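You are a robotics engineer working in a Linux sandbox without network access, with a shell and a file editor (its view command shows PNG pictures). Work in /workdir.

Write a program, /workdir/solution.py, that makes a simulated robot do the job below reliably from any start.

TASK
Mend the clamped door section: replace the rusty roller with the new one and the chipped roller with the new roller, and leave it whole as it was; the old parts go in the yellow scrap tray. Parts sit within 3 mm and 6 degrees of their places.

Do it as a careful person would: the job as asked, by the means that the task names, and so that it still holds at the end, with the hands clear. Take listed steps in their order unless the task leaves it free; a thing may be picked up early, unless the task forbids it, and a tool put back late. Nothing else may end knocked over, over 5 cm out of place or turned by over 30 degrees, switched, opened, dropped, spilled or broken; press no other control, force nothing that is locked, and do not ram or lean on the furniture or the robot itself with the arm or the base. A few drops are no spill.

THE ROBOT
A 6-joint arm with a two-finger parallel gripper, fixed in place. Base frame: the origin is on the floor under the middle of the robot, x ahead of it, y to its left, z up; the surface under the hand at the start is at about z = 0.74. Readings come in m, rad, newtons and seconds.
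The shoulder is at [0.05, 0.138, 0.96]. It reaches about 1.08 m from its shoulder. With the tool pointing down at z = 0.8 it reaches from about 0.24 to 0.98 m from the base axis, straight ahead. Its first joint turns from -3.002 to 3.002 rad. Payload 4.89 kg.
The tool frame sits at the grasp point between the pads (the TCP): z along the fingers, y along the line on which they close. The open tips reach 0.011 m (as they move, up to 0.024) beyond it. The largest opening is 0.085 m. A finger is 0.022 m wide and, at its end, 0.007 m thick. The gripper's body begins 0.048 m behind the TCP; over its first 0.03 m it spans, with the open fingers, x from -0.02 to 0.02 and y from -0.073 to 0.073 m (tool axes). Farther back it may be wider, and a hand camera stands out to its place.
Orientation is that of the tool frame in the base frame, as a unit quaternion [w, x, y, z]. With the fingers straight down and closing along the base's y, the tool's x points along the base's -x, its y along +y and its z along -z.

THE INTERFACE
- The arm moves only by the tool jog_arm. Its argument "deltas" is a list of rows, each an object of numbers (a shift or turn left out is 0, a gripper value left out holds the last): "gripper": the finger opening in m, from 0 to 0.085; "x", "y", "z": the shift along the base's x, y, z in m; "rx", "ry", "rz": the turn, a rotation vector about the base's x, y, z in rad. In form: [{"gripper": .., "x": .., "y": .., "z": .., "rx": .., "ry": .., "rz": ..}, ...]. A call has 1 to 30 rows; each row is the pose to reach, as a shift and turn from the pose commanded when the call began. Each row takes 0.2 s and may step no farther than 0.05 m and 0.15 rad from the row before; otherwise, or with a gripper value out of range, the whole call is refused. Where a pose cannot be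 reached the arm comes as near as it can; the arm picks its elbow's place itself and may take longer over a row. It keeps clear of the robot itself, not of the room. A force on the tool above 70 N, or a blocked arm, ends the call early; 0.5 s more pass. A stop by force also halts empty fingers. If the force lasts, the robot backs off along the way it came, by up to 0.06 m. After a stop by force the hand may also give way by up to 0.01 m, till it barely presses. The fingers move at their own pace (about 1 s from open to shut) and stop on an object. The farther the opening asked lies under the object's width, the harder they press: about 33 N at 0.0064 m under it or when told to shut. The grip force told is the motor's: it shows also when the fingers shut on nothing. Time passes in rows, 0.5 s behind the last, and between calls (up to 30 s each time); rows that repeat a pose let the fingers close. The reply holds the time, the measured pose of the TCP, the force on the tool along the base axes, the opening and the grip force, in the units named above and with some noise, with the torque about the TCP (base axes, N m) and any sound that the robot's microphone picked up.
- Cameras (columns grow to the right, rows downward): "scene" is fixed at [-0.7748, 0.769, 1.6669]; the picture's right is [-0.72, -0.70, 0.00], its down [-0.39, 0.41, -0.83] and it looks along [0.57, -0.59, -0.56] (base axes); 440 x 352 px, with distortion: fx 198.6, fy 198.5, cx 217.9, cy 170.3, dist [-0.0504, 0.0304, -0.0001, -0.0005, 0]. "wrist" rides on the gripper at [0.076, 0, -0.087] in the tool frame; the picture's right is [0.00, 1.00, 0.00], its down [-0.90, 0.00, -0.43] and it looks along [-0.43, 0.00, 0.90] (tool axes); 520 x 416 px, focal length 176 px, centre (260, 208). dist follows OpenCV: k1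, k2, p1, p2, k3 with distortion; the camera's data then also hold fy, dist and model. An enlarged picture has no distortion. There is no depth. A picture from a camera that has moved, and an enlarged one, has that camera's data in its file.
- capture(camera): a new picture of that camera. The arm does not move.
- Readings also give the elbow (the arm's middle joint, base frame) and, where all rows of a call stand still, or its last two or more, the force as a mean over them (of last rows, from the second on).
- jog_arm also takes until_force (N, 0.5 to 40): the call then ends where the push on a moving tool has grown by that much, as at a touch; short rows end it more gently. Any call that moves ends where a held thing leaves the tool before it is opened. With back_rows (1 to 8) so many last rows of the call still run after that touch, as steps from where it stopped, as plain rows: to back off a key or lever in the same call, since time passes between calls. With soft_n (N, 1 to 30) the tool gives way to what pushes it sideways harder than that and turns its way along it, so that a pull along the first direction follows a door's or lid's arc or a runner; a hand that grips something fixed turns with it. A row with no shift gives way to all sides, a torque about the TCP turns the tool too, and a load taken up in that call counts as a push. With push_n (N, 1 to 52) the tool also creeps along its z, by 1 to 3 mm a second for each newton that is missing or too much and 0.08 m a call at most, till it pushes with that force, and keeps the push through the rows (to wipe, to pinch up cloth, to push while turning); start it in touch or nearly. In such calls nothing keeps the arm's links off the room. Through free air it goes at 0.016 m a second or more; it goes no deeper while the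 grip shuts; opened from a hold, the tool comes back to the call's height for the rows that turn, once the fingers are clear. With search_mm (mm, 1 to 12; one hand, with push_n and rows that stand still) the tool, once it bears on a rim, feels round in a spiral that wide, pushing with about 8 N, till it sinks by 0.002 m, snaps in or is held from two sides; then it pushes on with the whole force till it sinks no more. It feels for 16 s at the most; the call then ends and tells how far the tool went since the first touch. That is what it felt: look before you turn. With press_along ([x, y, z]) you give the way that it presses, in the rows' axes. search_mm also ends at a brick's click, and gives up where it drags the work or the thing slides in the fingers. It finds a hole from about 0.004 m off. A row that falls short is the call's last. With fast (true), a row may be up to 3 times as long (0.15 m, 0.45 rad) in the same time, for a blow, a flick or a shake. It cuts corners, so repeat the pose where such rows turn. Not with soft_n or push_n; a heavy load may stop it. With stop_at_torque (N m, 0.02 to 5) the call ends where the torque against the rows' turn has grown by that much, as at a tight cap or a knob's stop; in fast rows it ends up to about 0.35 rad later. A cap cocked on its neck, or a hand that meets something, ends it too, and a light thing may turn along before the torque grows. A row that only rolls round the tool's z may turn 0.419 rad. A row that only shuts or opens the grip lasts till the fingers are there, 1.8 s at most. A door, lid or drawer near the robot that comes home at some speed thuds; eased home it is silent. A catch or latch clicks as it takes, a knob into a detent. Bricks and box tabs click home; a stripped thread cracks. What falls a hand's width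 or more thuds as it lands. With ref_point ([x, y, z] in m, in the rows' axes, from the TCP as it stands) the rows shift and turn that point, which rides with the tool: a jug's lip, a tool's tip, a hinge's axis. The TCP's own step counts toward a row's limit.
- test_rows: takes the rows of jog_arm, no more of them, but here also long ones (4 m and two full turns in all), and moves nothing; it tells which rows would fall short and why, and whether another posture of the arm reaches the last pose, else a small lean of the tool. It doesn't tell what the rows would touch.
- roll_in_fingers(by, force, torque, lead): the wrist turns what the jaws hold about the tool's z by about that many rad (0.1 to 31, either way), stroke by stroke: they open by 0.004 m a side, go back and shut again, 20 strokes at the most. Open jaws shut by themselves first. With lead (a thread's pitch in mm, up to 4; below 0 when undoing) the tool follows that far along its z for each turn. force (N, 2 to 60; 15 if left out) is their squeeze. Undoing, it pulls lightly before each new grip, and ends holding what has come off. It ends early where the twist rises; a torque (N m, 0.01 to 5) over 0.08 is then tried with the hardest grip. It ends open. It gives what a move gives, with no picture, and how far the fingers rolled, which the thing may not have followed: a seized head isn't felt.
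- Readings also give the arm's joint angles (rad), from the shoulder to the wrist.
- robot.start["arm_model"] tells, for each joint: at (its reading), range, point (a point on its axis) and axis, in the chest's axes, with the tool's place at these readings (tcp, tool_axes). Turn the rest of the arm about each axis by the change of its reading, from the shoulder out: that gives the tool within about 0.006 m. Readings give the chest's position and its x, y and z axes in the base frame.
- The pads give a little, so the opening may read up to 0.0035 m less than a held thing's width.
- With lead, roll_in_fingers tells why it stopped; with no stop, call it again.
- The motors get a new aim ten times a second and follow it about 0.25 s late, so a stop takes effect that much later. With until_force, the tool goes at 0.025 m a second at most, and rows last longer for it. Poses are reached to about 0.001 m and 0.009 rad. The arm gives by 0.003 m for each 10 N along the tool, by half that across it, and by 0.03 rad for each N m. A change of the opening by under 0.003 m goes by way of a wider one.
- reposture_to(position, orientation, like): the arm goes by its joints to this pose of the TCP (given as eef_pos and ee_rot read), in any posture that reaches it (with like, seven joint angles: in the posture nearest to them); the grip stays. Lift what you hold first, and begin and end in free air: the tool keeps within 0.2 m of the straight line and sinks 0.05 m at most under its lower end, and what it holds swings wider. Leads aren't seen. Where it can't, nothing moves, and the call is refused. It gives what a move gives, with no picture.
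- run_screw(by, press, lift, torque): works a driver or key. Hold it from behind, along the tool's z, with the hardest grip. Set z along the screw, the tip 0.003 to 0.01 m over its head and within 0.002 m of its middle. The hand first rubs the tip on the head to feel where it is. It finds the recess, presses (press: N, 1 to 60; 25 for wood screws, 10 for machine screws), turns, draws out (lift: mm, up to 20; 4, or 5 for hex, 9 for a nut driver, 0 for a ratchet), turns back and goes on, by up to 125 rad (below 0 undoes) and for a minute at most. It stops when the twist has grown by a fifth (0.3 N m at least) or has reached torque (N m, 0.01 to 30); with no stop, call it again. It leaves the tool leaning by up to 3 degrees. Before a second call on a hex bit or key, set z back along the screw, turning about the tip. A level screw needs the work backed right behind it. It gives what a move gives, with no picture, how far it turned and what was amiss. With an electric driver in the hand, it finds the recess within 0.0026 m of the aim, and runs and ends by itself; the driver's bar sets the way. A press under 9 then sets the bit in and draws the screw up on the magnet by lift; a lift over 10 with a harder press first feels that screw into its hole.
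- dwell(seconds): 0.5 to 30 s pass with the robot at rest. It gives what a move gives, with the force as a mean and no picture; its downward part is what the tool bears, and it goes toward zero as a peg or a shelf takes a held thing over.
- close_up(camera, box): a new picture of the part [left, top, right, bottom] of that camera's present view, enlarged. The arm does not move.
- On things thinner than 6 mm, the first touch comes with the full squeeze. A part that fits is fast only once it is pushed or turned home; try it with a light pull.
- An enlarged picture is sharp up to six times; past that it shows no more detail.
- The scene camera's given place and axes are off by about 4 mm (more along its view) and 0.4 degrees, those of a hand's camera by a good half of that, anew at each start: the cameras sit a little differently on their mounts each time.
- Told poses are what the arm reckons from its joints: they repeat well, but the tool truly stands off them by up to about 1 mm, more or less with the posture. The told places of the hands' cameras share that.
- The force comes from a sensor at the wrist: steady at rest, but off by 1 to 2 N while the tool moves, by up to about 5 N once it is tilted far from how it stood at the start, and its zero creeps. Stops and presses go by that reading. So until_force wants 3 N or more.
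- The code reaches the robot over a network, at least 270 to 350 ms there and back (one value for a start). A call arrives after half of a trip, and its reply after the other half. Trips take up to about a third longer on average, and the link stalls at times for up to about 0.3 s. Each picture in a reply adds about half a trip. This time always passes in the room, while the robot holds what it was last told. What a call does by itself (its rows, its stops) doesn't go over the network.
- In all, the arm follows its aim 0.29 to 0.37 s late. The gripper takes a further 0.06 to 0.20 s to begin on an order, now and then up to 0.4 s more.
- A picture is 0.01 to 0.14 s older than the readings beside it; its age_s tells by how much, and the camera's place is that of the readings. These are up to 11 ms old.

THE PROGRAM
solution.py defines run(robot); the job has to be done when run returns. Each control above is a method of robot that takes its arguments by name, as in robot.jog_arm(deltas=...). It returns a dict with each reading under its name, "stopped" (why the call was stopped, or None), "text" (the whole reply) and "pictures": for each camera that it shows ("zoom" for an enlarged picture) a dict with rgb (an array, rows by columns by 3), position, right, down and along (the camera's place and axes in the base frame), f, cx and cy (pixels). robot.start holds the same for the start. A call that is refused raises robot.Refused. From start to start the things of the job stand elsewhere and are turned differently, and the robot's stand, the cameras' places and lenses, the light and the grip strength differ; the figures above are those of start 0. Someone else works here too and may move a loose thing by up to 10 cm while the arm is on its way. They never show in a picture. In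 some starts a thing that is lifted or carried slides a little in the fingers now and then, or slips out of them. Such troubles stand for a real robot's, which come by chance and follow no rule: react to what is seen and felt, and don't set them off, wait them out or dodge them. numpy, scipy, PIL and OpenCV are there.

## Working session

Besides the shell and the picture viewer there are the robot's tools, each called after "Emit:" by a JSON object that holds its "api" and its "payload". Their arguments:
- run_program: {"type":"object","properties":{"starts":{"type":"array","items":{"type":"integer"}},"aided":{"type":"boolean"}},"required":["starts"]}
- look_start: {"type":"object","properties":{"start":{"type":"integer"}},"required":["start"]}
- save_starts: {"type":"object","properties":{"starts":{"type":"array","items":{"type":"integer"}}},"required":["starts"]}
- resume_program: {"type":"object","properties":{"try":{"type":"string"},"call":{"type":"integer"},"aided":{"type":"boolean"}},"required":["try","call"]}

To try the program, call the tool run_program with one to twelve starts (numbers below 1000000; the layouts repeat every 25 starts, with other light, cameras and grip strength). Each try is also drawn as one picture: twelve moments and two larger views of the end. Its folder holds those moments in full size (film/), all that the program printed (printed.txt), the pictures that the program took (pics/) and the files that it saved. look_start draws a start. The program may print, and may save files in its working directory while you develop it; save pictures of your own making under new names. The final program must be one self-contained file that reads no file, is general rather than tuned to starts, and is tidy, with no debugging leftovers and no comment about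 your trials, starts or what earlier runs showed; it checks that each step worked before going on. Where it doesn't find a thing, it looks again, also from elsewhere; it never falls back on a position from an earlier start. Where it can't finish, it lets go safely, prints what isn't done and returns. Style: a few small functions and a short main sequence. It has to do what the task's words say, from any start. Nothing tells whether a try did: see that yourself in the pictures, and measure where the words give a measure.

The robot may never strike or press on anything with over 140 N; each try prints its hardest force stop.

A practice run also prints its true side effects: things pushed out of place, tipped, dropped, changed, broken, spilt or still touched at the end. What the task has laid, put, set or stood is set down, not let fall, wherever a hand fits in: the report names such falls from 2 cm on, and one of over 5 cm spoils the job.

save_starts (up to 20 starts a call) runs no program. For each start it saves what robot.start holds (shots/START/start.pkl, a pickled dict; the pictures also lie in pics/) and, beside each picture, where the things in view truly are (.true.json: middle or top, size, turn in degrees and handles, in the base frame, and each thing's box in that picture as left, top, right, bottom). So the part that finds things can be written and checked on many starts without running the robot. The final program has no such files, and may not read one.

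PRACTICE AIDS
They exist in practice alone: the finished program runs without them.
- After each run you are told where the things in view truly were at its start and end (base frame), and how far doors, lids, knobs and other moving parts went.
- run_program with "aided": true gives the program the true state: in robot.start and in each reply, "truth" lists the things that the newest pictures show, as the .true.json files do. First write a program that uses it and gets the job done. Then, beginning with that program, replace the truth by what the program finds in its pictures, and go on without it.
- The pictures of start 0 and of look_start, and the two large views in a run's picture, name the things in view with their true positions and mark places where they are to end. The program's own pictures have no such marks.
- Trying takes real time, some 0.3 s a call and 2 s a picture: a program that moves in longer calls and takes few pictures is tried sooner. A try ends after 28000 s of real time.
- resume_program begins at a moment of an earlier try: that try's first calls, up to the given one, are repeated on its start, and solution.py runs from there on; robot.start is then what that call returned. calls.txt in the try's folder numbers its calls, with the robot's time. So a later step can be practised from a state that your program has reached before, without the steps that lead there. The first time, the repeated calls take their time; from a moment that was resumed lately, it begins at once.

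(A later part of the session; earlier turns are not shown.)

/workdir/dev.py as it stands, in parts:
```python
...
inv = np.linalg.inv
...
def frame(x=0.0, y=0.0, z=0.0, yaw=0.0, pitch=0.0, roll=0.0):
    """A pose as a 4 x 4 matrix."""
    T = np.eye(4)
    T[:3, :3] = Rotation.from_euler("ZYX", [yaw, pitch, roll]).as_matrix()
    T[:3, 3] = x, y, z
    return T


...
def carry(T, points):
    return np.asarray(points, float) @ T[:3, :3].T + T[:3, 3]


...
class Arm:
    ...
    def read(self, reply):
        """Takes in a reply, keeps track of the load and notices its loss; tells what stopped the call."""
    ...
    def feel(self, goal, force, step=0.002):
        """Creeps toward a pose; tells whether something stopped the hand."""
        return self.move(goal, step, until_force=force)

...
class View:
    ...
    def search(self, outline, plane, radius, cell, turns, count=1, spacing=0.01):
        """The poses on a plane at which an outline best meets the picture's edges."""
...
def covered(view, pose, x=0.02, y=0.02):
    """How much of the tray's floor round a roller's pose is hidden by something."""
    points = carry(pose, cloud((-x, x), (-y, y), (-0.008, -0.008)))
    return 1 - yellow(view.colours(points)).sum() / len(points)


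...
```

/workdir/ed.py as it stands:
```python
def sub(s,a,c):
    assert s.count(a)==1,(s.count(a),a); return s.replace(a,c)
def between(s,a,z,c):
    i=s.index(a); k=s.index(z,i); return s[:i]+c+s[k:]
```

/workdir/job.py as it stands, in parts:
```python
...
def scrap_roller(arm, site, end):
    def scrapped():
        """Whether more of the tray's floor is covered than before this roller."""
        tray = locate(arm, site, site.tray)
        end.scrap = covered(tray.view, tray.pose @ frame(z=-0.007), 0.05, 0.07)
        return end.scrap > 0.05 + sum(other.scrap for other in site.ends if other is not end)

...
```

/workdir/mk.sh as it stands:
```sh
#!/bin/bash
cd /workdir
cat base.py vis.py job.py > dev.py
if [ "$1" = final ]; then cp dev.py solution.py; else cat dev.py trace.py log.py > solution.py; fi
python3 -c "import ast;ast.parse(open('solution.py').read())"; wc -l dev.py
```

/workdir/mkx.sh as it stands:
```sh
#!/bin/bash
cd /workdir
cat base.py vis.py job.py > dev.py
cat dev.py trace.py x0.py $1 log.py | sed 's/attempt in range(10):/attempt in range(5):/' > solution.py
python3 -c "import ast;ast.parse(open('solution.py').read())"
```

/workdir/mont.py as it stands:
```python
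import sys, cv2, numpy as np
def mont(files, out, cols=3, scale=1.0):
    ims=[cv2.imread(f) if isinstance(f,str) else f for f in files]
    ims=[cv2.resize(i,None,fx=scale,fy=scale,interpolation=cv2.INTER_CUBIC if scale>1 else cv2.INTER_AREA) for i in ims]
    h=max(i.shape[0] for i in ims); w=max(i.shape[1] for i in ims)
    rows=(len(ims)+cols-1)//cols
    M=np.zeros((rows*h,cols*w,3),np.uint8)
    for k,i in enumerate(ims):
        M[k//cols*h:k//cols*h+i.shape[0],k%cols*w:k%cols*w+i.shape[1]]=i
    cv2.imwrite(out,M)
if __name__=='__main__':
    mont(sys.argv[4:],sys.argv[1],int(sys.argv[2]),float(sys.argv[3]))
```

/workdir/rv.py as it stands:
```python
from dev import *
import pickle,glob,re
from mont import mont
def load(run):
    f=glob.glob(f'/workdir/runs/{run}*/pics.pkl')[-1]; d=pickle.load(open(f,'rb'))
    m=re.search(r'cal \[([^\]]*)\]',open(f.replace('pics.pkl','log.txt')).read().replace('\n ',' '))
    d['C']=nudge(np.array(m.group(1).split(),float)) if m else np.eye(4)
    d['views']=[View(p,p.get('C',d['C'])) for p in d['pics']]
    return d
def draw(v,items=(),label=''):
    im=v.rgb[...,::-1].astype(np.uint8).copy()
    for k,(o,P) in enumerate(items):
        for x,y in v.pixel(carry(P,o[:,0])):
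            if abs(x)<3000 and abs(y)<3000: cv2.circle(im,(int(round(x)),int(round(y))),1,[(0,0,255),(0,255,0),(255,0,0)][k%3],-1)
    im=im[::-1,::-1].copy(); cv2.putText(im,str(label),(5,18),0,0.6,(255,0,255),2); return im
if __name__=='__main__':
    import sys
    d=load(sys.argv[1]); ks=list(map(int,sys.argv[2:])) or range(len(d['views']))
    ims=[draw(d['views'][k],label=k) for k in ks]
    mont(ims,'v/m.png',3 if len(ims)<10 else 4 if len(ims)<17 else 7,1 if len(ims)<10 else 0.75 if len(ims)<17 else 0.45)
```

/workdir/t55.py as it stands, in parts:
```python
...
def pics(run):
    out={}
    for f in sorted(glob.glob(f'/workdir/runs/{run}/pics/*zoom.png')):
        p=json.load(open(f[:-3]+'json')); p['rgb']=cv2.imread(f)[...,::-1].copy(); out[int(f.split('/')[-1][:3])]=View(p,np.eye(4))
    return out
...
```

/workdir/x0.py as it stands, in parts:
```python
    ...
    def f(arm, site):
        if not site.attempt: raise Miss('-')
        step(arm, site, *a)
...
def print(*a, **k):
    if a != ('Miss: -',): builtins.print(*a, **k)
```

```bash
cd /workdir && cp job.py job12.py && cat e14.py && ./mkx.sh e14.py
```

```text
def rivets(arm, site, rng):
    U = rng.uniform; D = site.door; end = site.ends[0]
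    for k in range(3):
        try:
            draw_rivet(arm, end.rivet, find_rivet(arm, site, end))
            x, y = [(U(-0.3, -0.1), U(-0.14, -0.1)), (U(0, 0.2), U(-0.14, -0.1)), (U(-0.32, -0.28), U(-0.1, -0.06))][k]
            u = D[:3, 0] * rng.choice([-0.018, 0.018])
            travel(arm, frame(*-2.3 * u) @ level(D @ frame(x, y), CLEAR + 0.015) @ DOWN, CLEAR + 0.015)
            drop(arm, u, 4)
        except Miss as m: print(m)
        arm.robot.dwell(seconds=2)
        note('== drop', k); n = _S['n']
        print('rivet', k, 'pic', len(_S['pics']), nearest(arm, site, 'push rivet', level(end.rivet.pose, BENCH) @ frame(y=-0.03)), end=' ')
        if not after_slip(arm, site, park_rivet, end): return
        print('calls', _S['n'] - n)

def run(robot):
    arm, site = setup(robot); D = site.door
    rng = np.random.default_rng(int(abs(D[0, 3] * 1e6))); U = rng.uniform
    insist(arm, site, park_strip)
    end = site.ends[0]
    if abs(heading(D)) > 1.2: rivets(arm, site, rng)
    if not insist(arm, site, park_rivet, end): return
    def get(arm, site):
        let_go(arm, site)
        if apart(end.worn.pose, end.pocket) < 0.025:
            take(arm, end.worn, WHEEL_GRIP); pull(arm, end.pocket @ frame(y=-0.045) @ inv(arm.hold), 0.003)
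        else: take_loose_roller(arm, site, end.worn, end.pocket)
        arm.rise(CLEAR)
    tray = locate(arm, site, site.tray).pose; tx, ty = (inv(D) @ tray)[:2, 3]
    for k in range(4 if abs(heading(D)) < 1.2 else 2):
        if not insist(arm, site, get): return
        u = [D[:3, 0], D[:3, 1], D[:3, 1], D[:3, 0]][k] * 0.02
        at = [D @ frame(U(-0.2, 0), -0.14), tray @ frame(U(-0.03, 0.03), U(-0.05, 0.02)), tray @ frame(U(-0.05, 0.05), U(-0.11, -0.07)), D @ frame(tx - 0.05, -0.13)][k]
        try:
            goal = arm.within_reach(level(at, CLEAR, heading(D)) @ DOWN, 0.96)
            travel(arm, frame(*-2.3 * u) @ goal); drop(arm, u, 4)
        except Miss as m: print('setup', m); let_go(arm, site)
        robot.dwell(seconds=2); note('== drop', k); n = _S['n']
        if k == 0: end.worn.pose = arm.losses[-1] = frame(*0.14 * D[:3, 0]) @ end.worn.pose
        print('roller', k, 'pic', len(_S['pics']), nearest(arm, site, 'rusty roller', end.worn.pose), 'tray', np.round([tx, ty], 3), end=' ')
        ok = after_slip(arm, site, scrap_roller, end)
        print(ok, 'calls', _S['n'] - n, nearest(arm, site, 'rusty roller', end.worn.pose))
        if not ok: return
```

Emit:
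{"api": "run_program", "payload": {"starts": [104,107,118,119], "aided": true}}

```text
start 104: the program ran to its end; ended at 606 s after 308 calls; force stops 0; side effects: none; picture: runs/062_start104/film.png
truly, at the start (base frame, m): new roller middle [0.307, 0.488, 0.749], turned 160.0 degrees; new roller middle [0.582, 0.343, 0.749], turned 106.0 degrees; cover strip middle [0.605, 0.506, 0.799], turned -45.0 degrees; rusty roller middle [0.48, 0.615, 0.777], turned -45.0 degrees; chipped roller middle [0.714, 0.381, 0.777], turned -45.0 degrees; yellow scrap tray top [0.802, 0.268, 0.744], turned -50.0 degrees; rusty roller wheel middle [0.471, 0.605, 0.777], turned to 0.0 degrees (shut 0.0, open 360.0)
truly, at the end (base frame, m): new roller middle [0.305, 0.488, 0.749], turned 155.0 degrees; new roller middle [0.582, 0.343, 0.749], turned 106.0 degrees; push rivet middle [0.349, 0.677, 0.763], turned -45.0 degrees; push rivet middle [0.721, 0.389, 0.784], turned -45.0 degrees; cover strip middle [0.47, 0.287, 0.747], turned -45.0 degrees; rusty roller middle [0.775, 0.197, 0.775], turned 130.0 degrees; chipped roller middle [0.714, 0.381, 0.777], turned -45.0 degrees; yellow scrap tray top [0.816, 0.259, 0.744], turned -51.0 degrees; yellow scrap tray middle [0.816, 0.259, 0.755], turned -51.0 degrees; chipped roller wheel middle [0.704, 0.372, 0.777], turned to 0.0 degrees (shut 0.0, open 360.0); new roller wheel middle [0.595, 0.346, 0.749], turned to 0.0 degrees (shut 0.0, open 360.0); seal box middle [1.146, 0.467, 0.782], turned -49.0 degrees
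truly, parts that move: rusty roller wheel turns from 0 (shut) to 360 (open) degrees: 0 at the start, 0 to 0.7 on the way, 0.3 at the end; chipped roller wheel turns from 0 (shut) to 360 (open) degrees: 0 at the start, 0 to 0 on the way, 0 at the end; new roller wheel turns from 0 (shut) to 360 (open) degrees: 0 at the start, 0 to 0 on the way, 0 at the end; new roller wheel turns from 0 (shut) to 360 (open) degrees: 0 at the start, 0 to 0 on the way, 0 at the end; new roller wheel turns from 0 (shut) to 360 (open) degrees: 0 at the start, 0 to 3.6 on the way, 0 at the end; new roller wheel turns from 0 (shut) to 360 (open) degrees: 3.6 at the start, 3.6 to 3.6 on the way, 3.6 at the end
roller 0 pic 12 (-179, -270, 16, 'yaw', 20, 'tilt', 163) tray [ 0.307 -0.029] True calls 88 (309, 4, 13, 'yaw', 174, 'tilt', 180)
roller 1 pic 44 (308, -102, 34, 'yaw', 173, 'tilt', 66) tray [ 0.307 -0.029] Miss: the rusty roller is not in the fingers
Miss: the rusty roller is not in the fingers
Miss: there is no room for the fingers at the rusty roller
Miss: the rusty roller is not in the fingers
CRASH  held thing left the tool; the commanded pose is now the measured one

start 107: the program ran to its end; ended at 1363 s after 631 calls; force stops 0; side effects: none; picture: runs/062_start107/film.png
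truly, at the start (base frame, m): new roller middle [0.637, 0.699, 0.749], turned 26.0 degrees; new roller middle [0.573, 0.448, 0.749], turned -21.0 degrees; cover strip middle [0.746, 0.435, 0.799], turned -45.0 degrees; rusty roller middle [0.622, 0.544, 0.777], turned -45.0 degrees; chipped roller middle [0.855, 0.311, 0.777], turned -45.0 degrees; yellow scrap tray top [0.964, 0.204, 0.744], turned -54.0 degrees
truly, at the end (base frame, m): new roller middle [0.637, 0.699, 0.749], turned 26.0 degrees; new roller middle [0.574, 0.448, 0.749], turned -21.0 degrees; push rivet middle [0.863, 0.318, 0.784], turned -45.0 degrees; cover strip middle [0.584, 0.272, 0.747], turned -45.0 degrees; rusty roller middle [0.986, 0.218, 0.753], turned -54.0 degrees; chipped roller middle [0.855, 0.311, 0.777], turned -45.0 degrees; yellow scrap tray top [0.961, 0.201, 0.744], turned -54.0 degrees; rusty roller wheel middle [0.975, 0.21, 0.753], turned to -58.9 degrees (shut 0.0, open 360.0); yellow scrap tray middle [0.961, 0.201, 0.755], turned -54.0 degrees; chipped roller wheel middle [0.846, 0.301, 0.777], turned to 0.0 degrees (shut 0.0, open 360.0)
truly, parts that move: rusty roller wheel turns from 0 (shut) to 360 (open) degrees: 0 at the start, -58.9 to 0.7 on the way, -58.9 at the end; chipped roller wheel turns from 0 (shut) to 360 (open) degrees: 0 at the start, 0 to 0 on the way, 0 at the end; new roller wheel turns from 0 (shut) to 360 (open) degrees: 0 at the start, -0.5 to 0 on the way, -0.5 at the end; new roller wheel turns from 0 (shut) to 360 (open) degrees: 0 at the start, 0 to 0 on the way, 0 at the end; new roller wheel turns from 0 (shut) to 360 (open) degrees: 0 at the start, 0 to 0 on the way, 0 at the end; new roller wheel turns from 0 (shut) to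 360 (open) degrees: -0.2 at the start, -0.2 to -0.2 on the way, -0.2 at the end; new roller wheel turns from 0 (shut) to 360 (open) degrees: -0.5 at the start, -0.5 to -0.5 on the way, -0.5 at the end
Miss: the rusty roller slipped out of the fingers
roller 0 pic 17 (-163, -138, 23, 'yaw', -24, 'tilt', 25) tray [ 0.319 -0.008] Miss: no rusty roller was found
Miss: no rusty roller was found
True calls 329 (322, 20, 13, 'yaw', -9, 'tilt', 0)
roller 1 pic 161 (342, -29, 13, 'yaw', -53, 'tilt', 0) tray [ 0.319 -0.008] True calls 6 (342, -29, 13, 'yaw', -53, 'tilt', 0)
roller 2 pic 170 (291, -47, 13, 'yaw', -56, 'tilt', 0) tray [ 0.319 -0.008] True calls 6 (291, -47, 13, 'yaw', -56, 'tilt', 0)
roller 3 pic 178 (189, -153, 26, 'yaw', -28, 'tilt', 90) tray [ 0.319 -0.008] True calls 84 (323, 17, 13, 'yaw', -9, 'tilt', 0)

start 118: the program ran to its end; ended at 805 s after 397 calls; force stops 0; side effects: none; picture: runs/062_start118/film.png
truly, at the start (base frame, m): new roller middle [0.446, 0.776, 0.749], turned -88.0 degrees; new roller middle [0.58, 0.737, 0.749], turned -38.0 degrees; cover strip middle [0.64, 0.541, 0.799], turned -45.0 degrees; rusty roller middle [0.516, 0.65, 0.777], turned -45.0 degrees; chipped roller middle [0.749, 0.417, 0.777], turned -45.0 degrees; yellow scrap tray top [0.943, 0.298, 0.744], turned -22.0 degrees
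truly, at the end (base frame, m): new roller middle [0.446, 0.776, 0.749], turned -88.0 degrees; new roller middle [0.58, 0.737, 0.749], turned -38.0 degrees; push rivet middle [0.756, 0.425, 0.784], turned -45.0 degrees; cover strip middle [0.474, 0.378, 0.747], turned -43.0 degrees; rusty roller middle [0.958, 0.334, 0.753], turned -23.0 degrees; chipped roller middle [0.749, 0.417, 0.777], turned -45.0 degrees; yellow scrap tray top [0.944, 0.304, 0.744], turned -23.0 degrees; rusty roller wheel middle [0.952, 0.322, 0.753], turned to -5.4 degrees (shut 0.0, open 360.0); yellow scrap tray middle [0.944, 0.304, 0.755], turned -23.0 degrees; chipped roller wheel middle [0.739, 0.408, 0.777], turned to 0.0 degrees (shut 0.0, open 360.0); seal box middle [1.181, 0.503, 0.782], turned -49.0 degrees
truly, parts that move: rusty roller wheel turns from 0 (shut) to 360 (open) degrees: 0 at the start, -8 to 0 on the way, -5.4 at the end; chipped roller wheel turns from 0 (shut) to 360 (open) degrees: 0 at the start, 0 to 0 on the way, 0 at the end; new roller wheel turns from 0 (shut) to 360 (open) degrees: 0 at the start, 0 to 0 on the way, 0 at the end; new roller wheel turns from 0 (shut) to 360 (open) degrees: 0 at the start, 0 to 0 on the way, 0 at the end; new roller wheel turns from 0 (shut) to 360 (open) degrees: 0 at the start, 0 to 0 on the way, 0 at the end
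roller 0 pic 15 (-174, -203, 17, 'yaw', -89, 'tilt', 162) tray [0.386 0.044] True calls 88 (375, 69, 13, 'yaw', 203, 'tilt', 180)
roller 1 pic 45 (383, 10, 13, 'yaw', 126, 'tilt', 180) tray [0.386 0.044] True calls 6 (383, 10, 13, 'yaw', 126, 'tilt', 180)
roller 2 pic 54 (401, -88, 9, 'yaw', -131, 'tilt', 0) tray [0.386 0.044] True calls 59 (372, 78, 13, 'yaw', 21, 'tilt', 0)
roller 3 pic 72 (293, -123, 9, 'yaw', 23, 'tilt', 0) tray [0.386 0.044] True calls 59 (372, 79, 13, 'yaw', 22, 'tilt', 0)

start 119: the program ran to its end; ended at 409 s after 196 calls; force stops 0; side effects: none; picture: runs/062_start119/film.png
truly, at the start (base frame, m): new roller middle [0.374, 0.697, 0.749], turned 58.0 degrees; new roller middle [0.514, 0.606, 0.749], turned -53.0 degrees; cover strip middle [0.64, 0.4, 0.799], turned -45.0 degrees; rusty roller middle [0.516, 0.509, 0.777], turned -45.0 degrees; chipped roller middle [0.749, 0.276, 0.777], turned -45.0 degrees; yellow scrap tray top [0.932, 0.292, 0.744], turned -52.0 degrees
truly, at the end (base frame, m): new roller middle [0.374, 0.697, 0.749], turned 58.0 degrees; new roller middle [0.514, 0.606, 0.749], turned -53.0 degrees; push rivet middle [0.756, 0.283, 0.784], turned -45.0 degrees; cover strip middle [0.477, 0.237, 0.747], turned -45.0 degrees; rusty roller middle [0.872, 0.295, 0.753], turned -50.0 degrees; chipped roller middle [0.749, 0.276, 0.777], turned -45.0 degrees; yellow scrap tray top [0.933, 0.299, 0.744], turned -52.0 degrees; chipped roller wheel middle [0.74, 0.266, 0.777], turned to 0.0 degrees (shut 0.0, open 360.0); rusty roller wheel middle [0.861, 0.287, 0.753], turned to -1.2 degrees (shut 0.0, open 360.0); yellow scrap tray middle [0.933, 0.299, 0.755], turned -52.0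 degrees; leaflet middle [0.788, 0.616, 0.875], turned -36.0 degrees; seal box middle [1.181, 0.361, 0.782], turned -49.0 degrees
truly, parts that move: rusty roller wheel turns from 0 (shut) to 360 (open) degrees: 0 at the start, -1.2 to 0 on the way, -1.2 at the end; chipped roller wheel turns from 0 (shut) to 360 (open) degrees: 0 at the start, 0 to 0 on the way, 0 at the end; new roller wheel turns from 0 (shut) to 360 (open) degrees: 0 at the start, 0 to 0 on the way, 0 at the end; new roller wheel turns from 0 (shut) to 360 (open) degrees: 0 at the start, 0 to 0 on the way, 0 at the end; new roller wheel turns from 0 (shut) to 360 (open) degrees: 0 at the start, 0 to 0 on the way, 0 at the end
roller 0 pic 13 (-176, -144, 9, 'yaw', -79, 'tilt', 0) tray [0.283 0.131] True calls 63 (287, 162, 13, 'yaw', -7, 'tilt', 0)
roller 1 pic 34 (263, 101, 13, 'yaw', -11, 'tilt', 0) tray [0.283 0.131] True calls 6 (263, 101, 13, 'yaw', -11, 'tilt', 0)
Miss: the rusty roller is not in the fingers
Miss: there is no room for the fingers at the rusty roller
Miss: there is no room for the fingers at the rusty roller
Miss: there is no room for the fingers at the rusty roller
Miss: there is no room for the fingers at the rusty roller
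```

```bash
cd /workdir && awk '/== drop 1/{f=1} f' runs/062_start104/log.txt | grep "> sweep\|< locate rus\|> take \|^ *! take \|^ *! pull\|! locate\|! lay_r\|pic\|until_force" | sed 's/  */ /g; s/ roller//g; s/until_force/uf/' | cut -c1-125 | head -60; python3 rv.py 062_start104 44 46 47 48 49 54 55 56 57
```

```text
#188 pic44
 #191 pic45
 #193 pic46
 #195 pic47
 #197 pic48
 #199 pic49
 #201 pic50
 < locate rusty(0.3074 -0.0878 0.7590 y180.0)
 #203 pic51
 > take rusty(0.3074 -0.0878 0.7590 y180.0) rel[ 0.0045 -0.0167 0.0048]lean26 False 0.0850
 #207 t416 jog 21 uf=6 (0.3028 -0.0715 0.7640 y14.8) lean26 F(0.0 0.0 -1.0) w0.0851 
 ! take Miss('the rusty is not in the fingers')
 ! lay_ready Miss('the rusty is not in the fingers')
 #213 pic52
 #215 pic53
 #217 pic54
 #219 pic55
 #221 pic56
 < locate rusty(0.3269 -0.0863 0.7590 y180.0)
 #223 pic57
 > take rusty(0.3269 -0.0863 0.7590 y180.0) rel[ 0.0129 -0.0224 0.0074]lean9 False 0.0738
 #227 t455 jog 21 uf=6 (0.3143 -0.0641 0.7664 y30.0) lean8 F(0.1 0.2 -0.1) w0.0739 
 ! take Miss('the rusty is not in the fingers')
 ! lay_ready Miss('the rusty is not in the fingers')
 #233 pic58
 #235 pic59
 #237 pic60
 #239 pic61
 #241 pic62
 #243 pic63
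 #245 pic64
 #247 pic65
 #249 pic66
 #251 pic67
 #253 pic68
 #255 pic69
 #257 pic70
 #259 pic71
 #261 pic72
 #263 pic73
 #265 pic74
 #267 pic75
 #269 pic76
 #271 pic77
 #273 pic78
 #275 pic79
 #277 pic80
 #279 pic81
 #281 pic82
 #283 pic83
 #285 pic84
 #287 pic85
 #289 pic86
 < locate rusty(-0.0000 0.0615 0.7590 y180.0)
 ! lay_ready Miss('there is no room for the fingers at the rusty')
 #292 pic87
 #294 pic88
 #296 pic89
 #298 pic90
 #300 pic91
```

View /workdir/v/m.png

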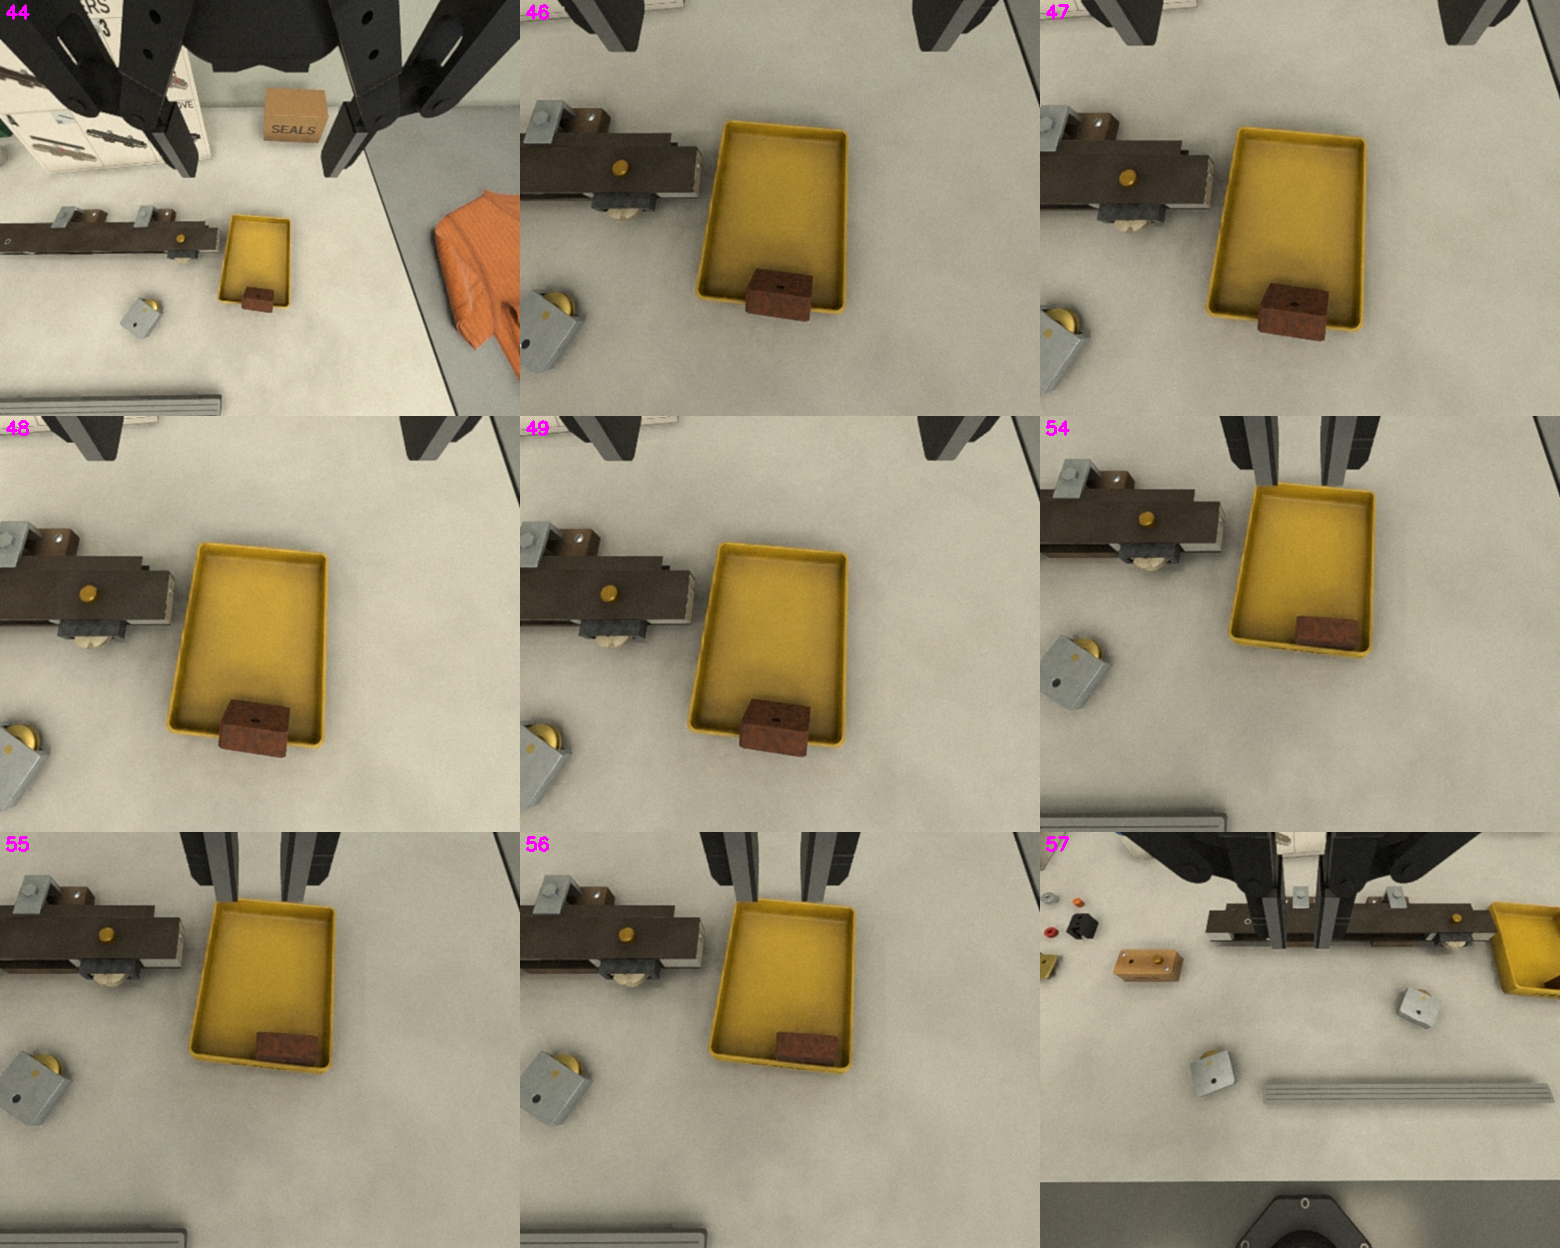

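```bash
cd /workdir && cat > t84.py <<'EOF'
from rv import *
import glob,collections
rows=[]
for run in [f.split('/')[1] for f in sorted(glob.glob('runs/0[3456]*/pics.pkl'))]:
    try: d=load(run)
    except Exception: continue
    log=open(f'runs/{run}/log.txt').read().splitlines(); last=None
    for l in log:
        m=re.search(r'#\d+ pic(\d+)',l)
        if m: last=int(m.group(1))
        m=re.search(r'< locate scrap tray\(([-\d.]+) ([-\d.]+) ([-\d.]+) y([-\d.]+)\)',l)
        if m:
            x,y,z,a=map(float,m.groups()); T=d['D']@frame(x,y,z,np.radians(a)); v=d['views'][last]; P=d['pics'][last]
            if not P.get('truth'): continue
            near=[(t['name'][0],np.round(1000*carry(inv(T),t['centre'])).astype(int).tolist(),t.get('tilt')) for t in P['truth'] if t['name'].endswith('roller') and 'centre' in t and t['centre'][2]<0.8 and abs(carry(inv(T),t['centre'])[0])<0.09 and abs(carry(inv(T),t['centre'])[1])<0.11]
            rows.append((run,last,near,covered(v,T@frame(z=-0.007),0.05,0.07),covered(v,T@frame(z=-0.002),0.054,0.073),covered(v,T@frame(z=0.008),0.055,0.075)))
def q(v): return np.round(np.percentile(v,[0,5,25,50,75,95,100]),3) if len(v) else None
for n in (0,1,2):
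    r=[r for r in rows if len(r[2])==n]; print(n,len(r),*[q([x[i] for x in r]) for i in (3,4,5)],sep='\n  ')
for r in rows:
    if len(r[2])==1 and r[3]<0.13 or len(r[2])==0 and r[5]>0.01: print(r[0],r[1],r[2],np.round(r[3:],3))
EOF
python3 t84.py
```

```text
0
  83
  [0. 0. 0. 0. 0. 0. 0.]
  [0. 0. 0. 0. 0. 0. 0.]
  [0. 0. 0. 0. 0. 0. 0.]
1
  103
  [0.025 0.037 0.159 0.166 0.172 0.178 0.187]
  [0.028 0.036 0.139 0.145 0.149 0.158 0.163]
  [0.034 0.039 0.125 0.13  0.134 0.14  0.146]
2
  15
  [0.34  0.341 0.347 0.355 0.36  0.362 0.362]
  [0.3   0.3   0.301 0.302 0.313 0.316 0.319]
  [0.261 0.265 0.273 0.279 0.286 0.288 0.289]
052_start104 39 [('r', [-19, -51, -17], 0)] [0.105 0.102 0.093]
052_start104 46 [('r', [-11, -63, -5], 22)] [0.102 0.1   0.09 ]
052_start104 49 [('r', [-2, -61, -5], 22)] [0.113 0.101 0.101]
052_start104 52 [('r', [-10, -64, -5], 22)] [0.104 0.095 0.089]
053_start104 33 [('r', [13, -45, -17], 0)] [0.118 0.108 0.094]
053_start104 37 [('r', [30, -57, -17], 0)] [0.11  0.086 0.09 ]
053_start104 40 [('r', [27, -54, -17], 0)] [0.111 0.107 0.096]
053_start104 46 [('r', [37, -56, -17], 0)] [0.084 0.087 0.082]
053_start104 48 [('r', [36, -56, -17], 0)] [0.085 0.083 0.095]
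054_start104 12 [('r', [-8, -10, -17], 0)] [0.121 0.113 0.101]
062_start104 37 [('r', [-2, 33, -17], 180)] [0.125 0.108 0.097]
062_start104 45 [('r', [8, -74, 4], 66)] [0.037 0.044 0.04 ]
062_start104 46 [('r', [8, -74, 4], 66)] [0.044 0.049 0.041]
062_start104 52 [('r', [22, -71, 5], 90)] [0.028 0.031 0.039]
062_start104 53 [('r', [22, -71, 5], 90)] [0.025 0.034 0.034]
062_start104 58 [('r', [22, -71, 5], 90)] [0.038 0.035 0.036]
062_start104 59 [('r', [22, -71, 5], 90)] [0.029 0.032 0.037]
062_start104 87 [('r', [22, -71, 5], 90)] [0.034 0.034 0.035]
062_start104 88 [('r', [22, -71, 5], 90)] [0.031 0.028 0.037]
```

```bash
cd /workdir && python3 - <<'EOF'
from ed import *
s=open('job.py').read()
s=sub(s,"return end.scrap > 0.05 + sum(other.scrap","return end.scrap > 0.02 + 1.2 * sum(other.scrap")
open('job.py','w').write(s)
EOF
cp job.py job13.py; ./mk.sh final; awk 'length>125{print FILENAME": "FNR": "length}' solution.py; python3 -m pyflakes solution.py 2>/dev/null; diff final055.py solution.py; cp solution.py final063.py
```

```text
1291 dev.py
427a428,434
> def roller_marks(view, pose):
>     """The colour of a roller's face, whether its rivet hole shows dark, and how brassy its axle is against the face."""
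>     face, axle = view.tint(pose, 0, 0, 0.02), view.tint(pose, 0, -0.0135, 0.0015)
>     hole = min(view.tint(pose, 0, 0.0105, radius).sum() for radius in (0.0028, 0.0012))
>     return face, hole < 0.62 * face.sum(), (axle[0] / axle[2]) / (face[0] / face[2])
> 
> 
429,432c436,438
<     """Bare metal, with a dark rivet hole and a brass axle."""
<     face, hole, axle = view.tint(pose, 0, 0, 0.02), view.tint(pose, 0, 0.0105, 0.0028), view.tint(pose, 0, -0.0135, 0.0015)
<     warmth = (axle[0] / axle[2]) / (face[0] / face[2])
<     return face.max() < 1.4 * face.min() and hole.sum() < 0.62 * face.sum() and 1.5 < warmth < 3
---
>     """Bare metal with a brass axle."""
>     face, holed, brass = roller_marks(view, pose)
>     return holed and face.max() < 1.4 * face.min() and 1.35 < brass < 3
436,437c442,445
<     face, hole = view.tint(pose, 0, 0, 0.02), view.tint(pose, 0, 0.0105, 0.0028)
<     return hole.sum() < 0.8 * face.sum() and (face[0] > 1.4 * face[2]) == rusty and not is_new_roller(view, pose)
---
>     """Far duller than the bench, with no brass."""
>     face, holed, brass = roller_marks(view, pose)
>     dull = 0.28 < face.sum() / np.percentile(view.rgb.sum(2), 70) < 0.6
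>     return holed and dull and brass < 1.2 and (face[0] > 1.4 * face[2]) == rusty
570c578
< def solids(site, but=None):
---
> def solids(site, *but):
572c580
<     things = [part for part in site.things if part.pose is not None and not part.upset and part is not but]
---
>     things = [part for part in site.things if part.pose is not None and not part.upset and part not in but]
577c585
<     """The height of what lies under a part's middle."""
---
>     """The height of what stands under a part's middle, the low strip aside."""
579c587
<     for pose, (xs, ys, zs) in solids(site, part):
---
>     for pose, (xs, ys, zs) in solids(site, part, site.strip):
1021a1030,1044
> def against_strip(site, pose):
>     x, y, _ = carry(inv(site.strip.pose), pose[:3, 3])
>     return abs(x) < 0.23 and -0.03 < y < 0.055
> 
> 
> def sweep_off_strip(arm, site, pose):
>     """Pushes what lies on or against the parked strip toward the door, the fingertips passing just over the strip."""
>     x, y, _ = carry(inv(site.strip.pose), pose[:3, 3])
>     start, end = (level(site.strip.pose @ frame(x, y), BENCH + STRIP.size[2] + 0.002 + fingertip(0.016)) @ DOWN
>                   for y in (min(y, 0) - 0.06, 0.05))
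>     travel(arm, frame(z=0.03) @ start, gripper=0.016)
>     if not arm.feel(start, 4):
>         arm.feel(end, 10, 0.005)
> 
> 
1023a1047,1049
>     def leans(view, pose):
>         return against_strip(site, pose) and roller.test(view, pose)
> 
1024a1051,1052
>         may_lean = roller.upset and handling < 2
>         leaning = replace(roller, share=0.6, free=range(6), test=leans)
1026c1054
<         found = locate(arm, site, roller, *[stray] * roller.upset)
---
>         found = locate(arm, site, roller, *[leaning] * may_lean, *[stray] * roller.upset)
1028a1057,1060
>         if may_lean and against_strip(site, found.pose):
>             sweep_off_strip(arm, site, found.pose)
>             roller.pose = level(arm.pose, BENCH)
>             continue
1157c1189
<         return end.scrap > 0.05 + sum(other.scrap for other in site.ends if other is not end)
---
>         return end.scrap > 0.02 + 1.2 * sum(other.scrap for other in site.ends if other is not end)
```

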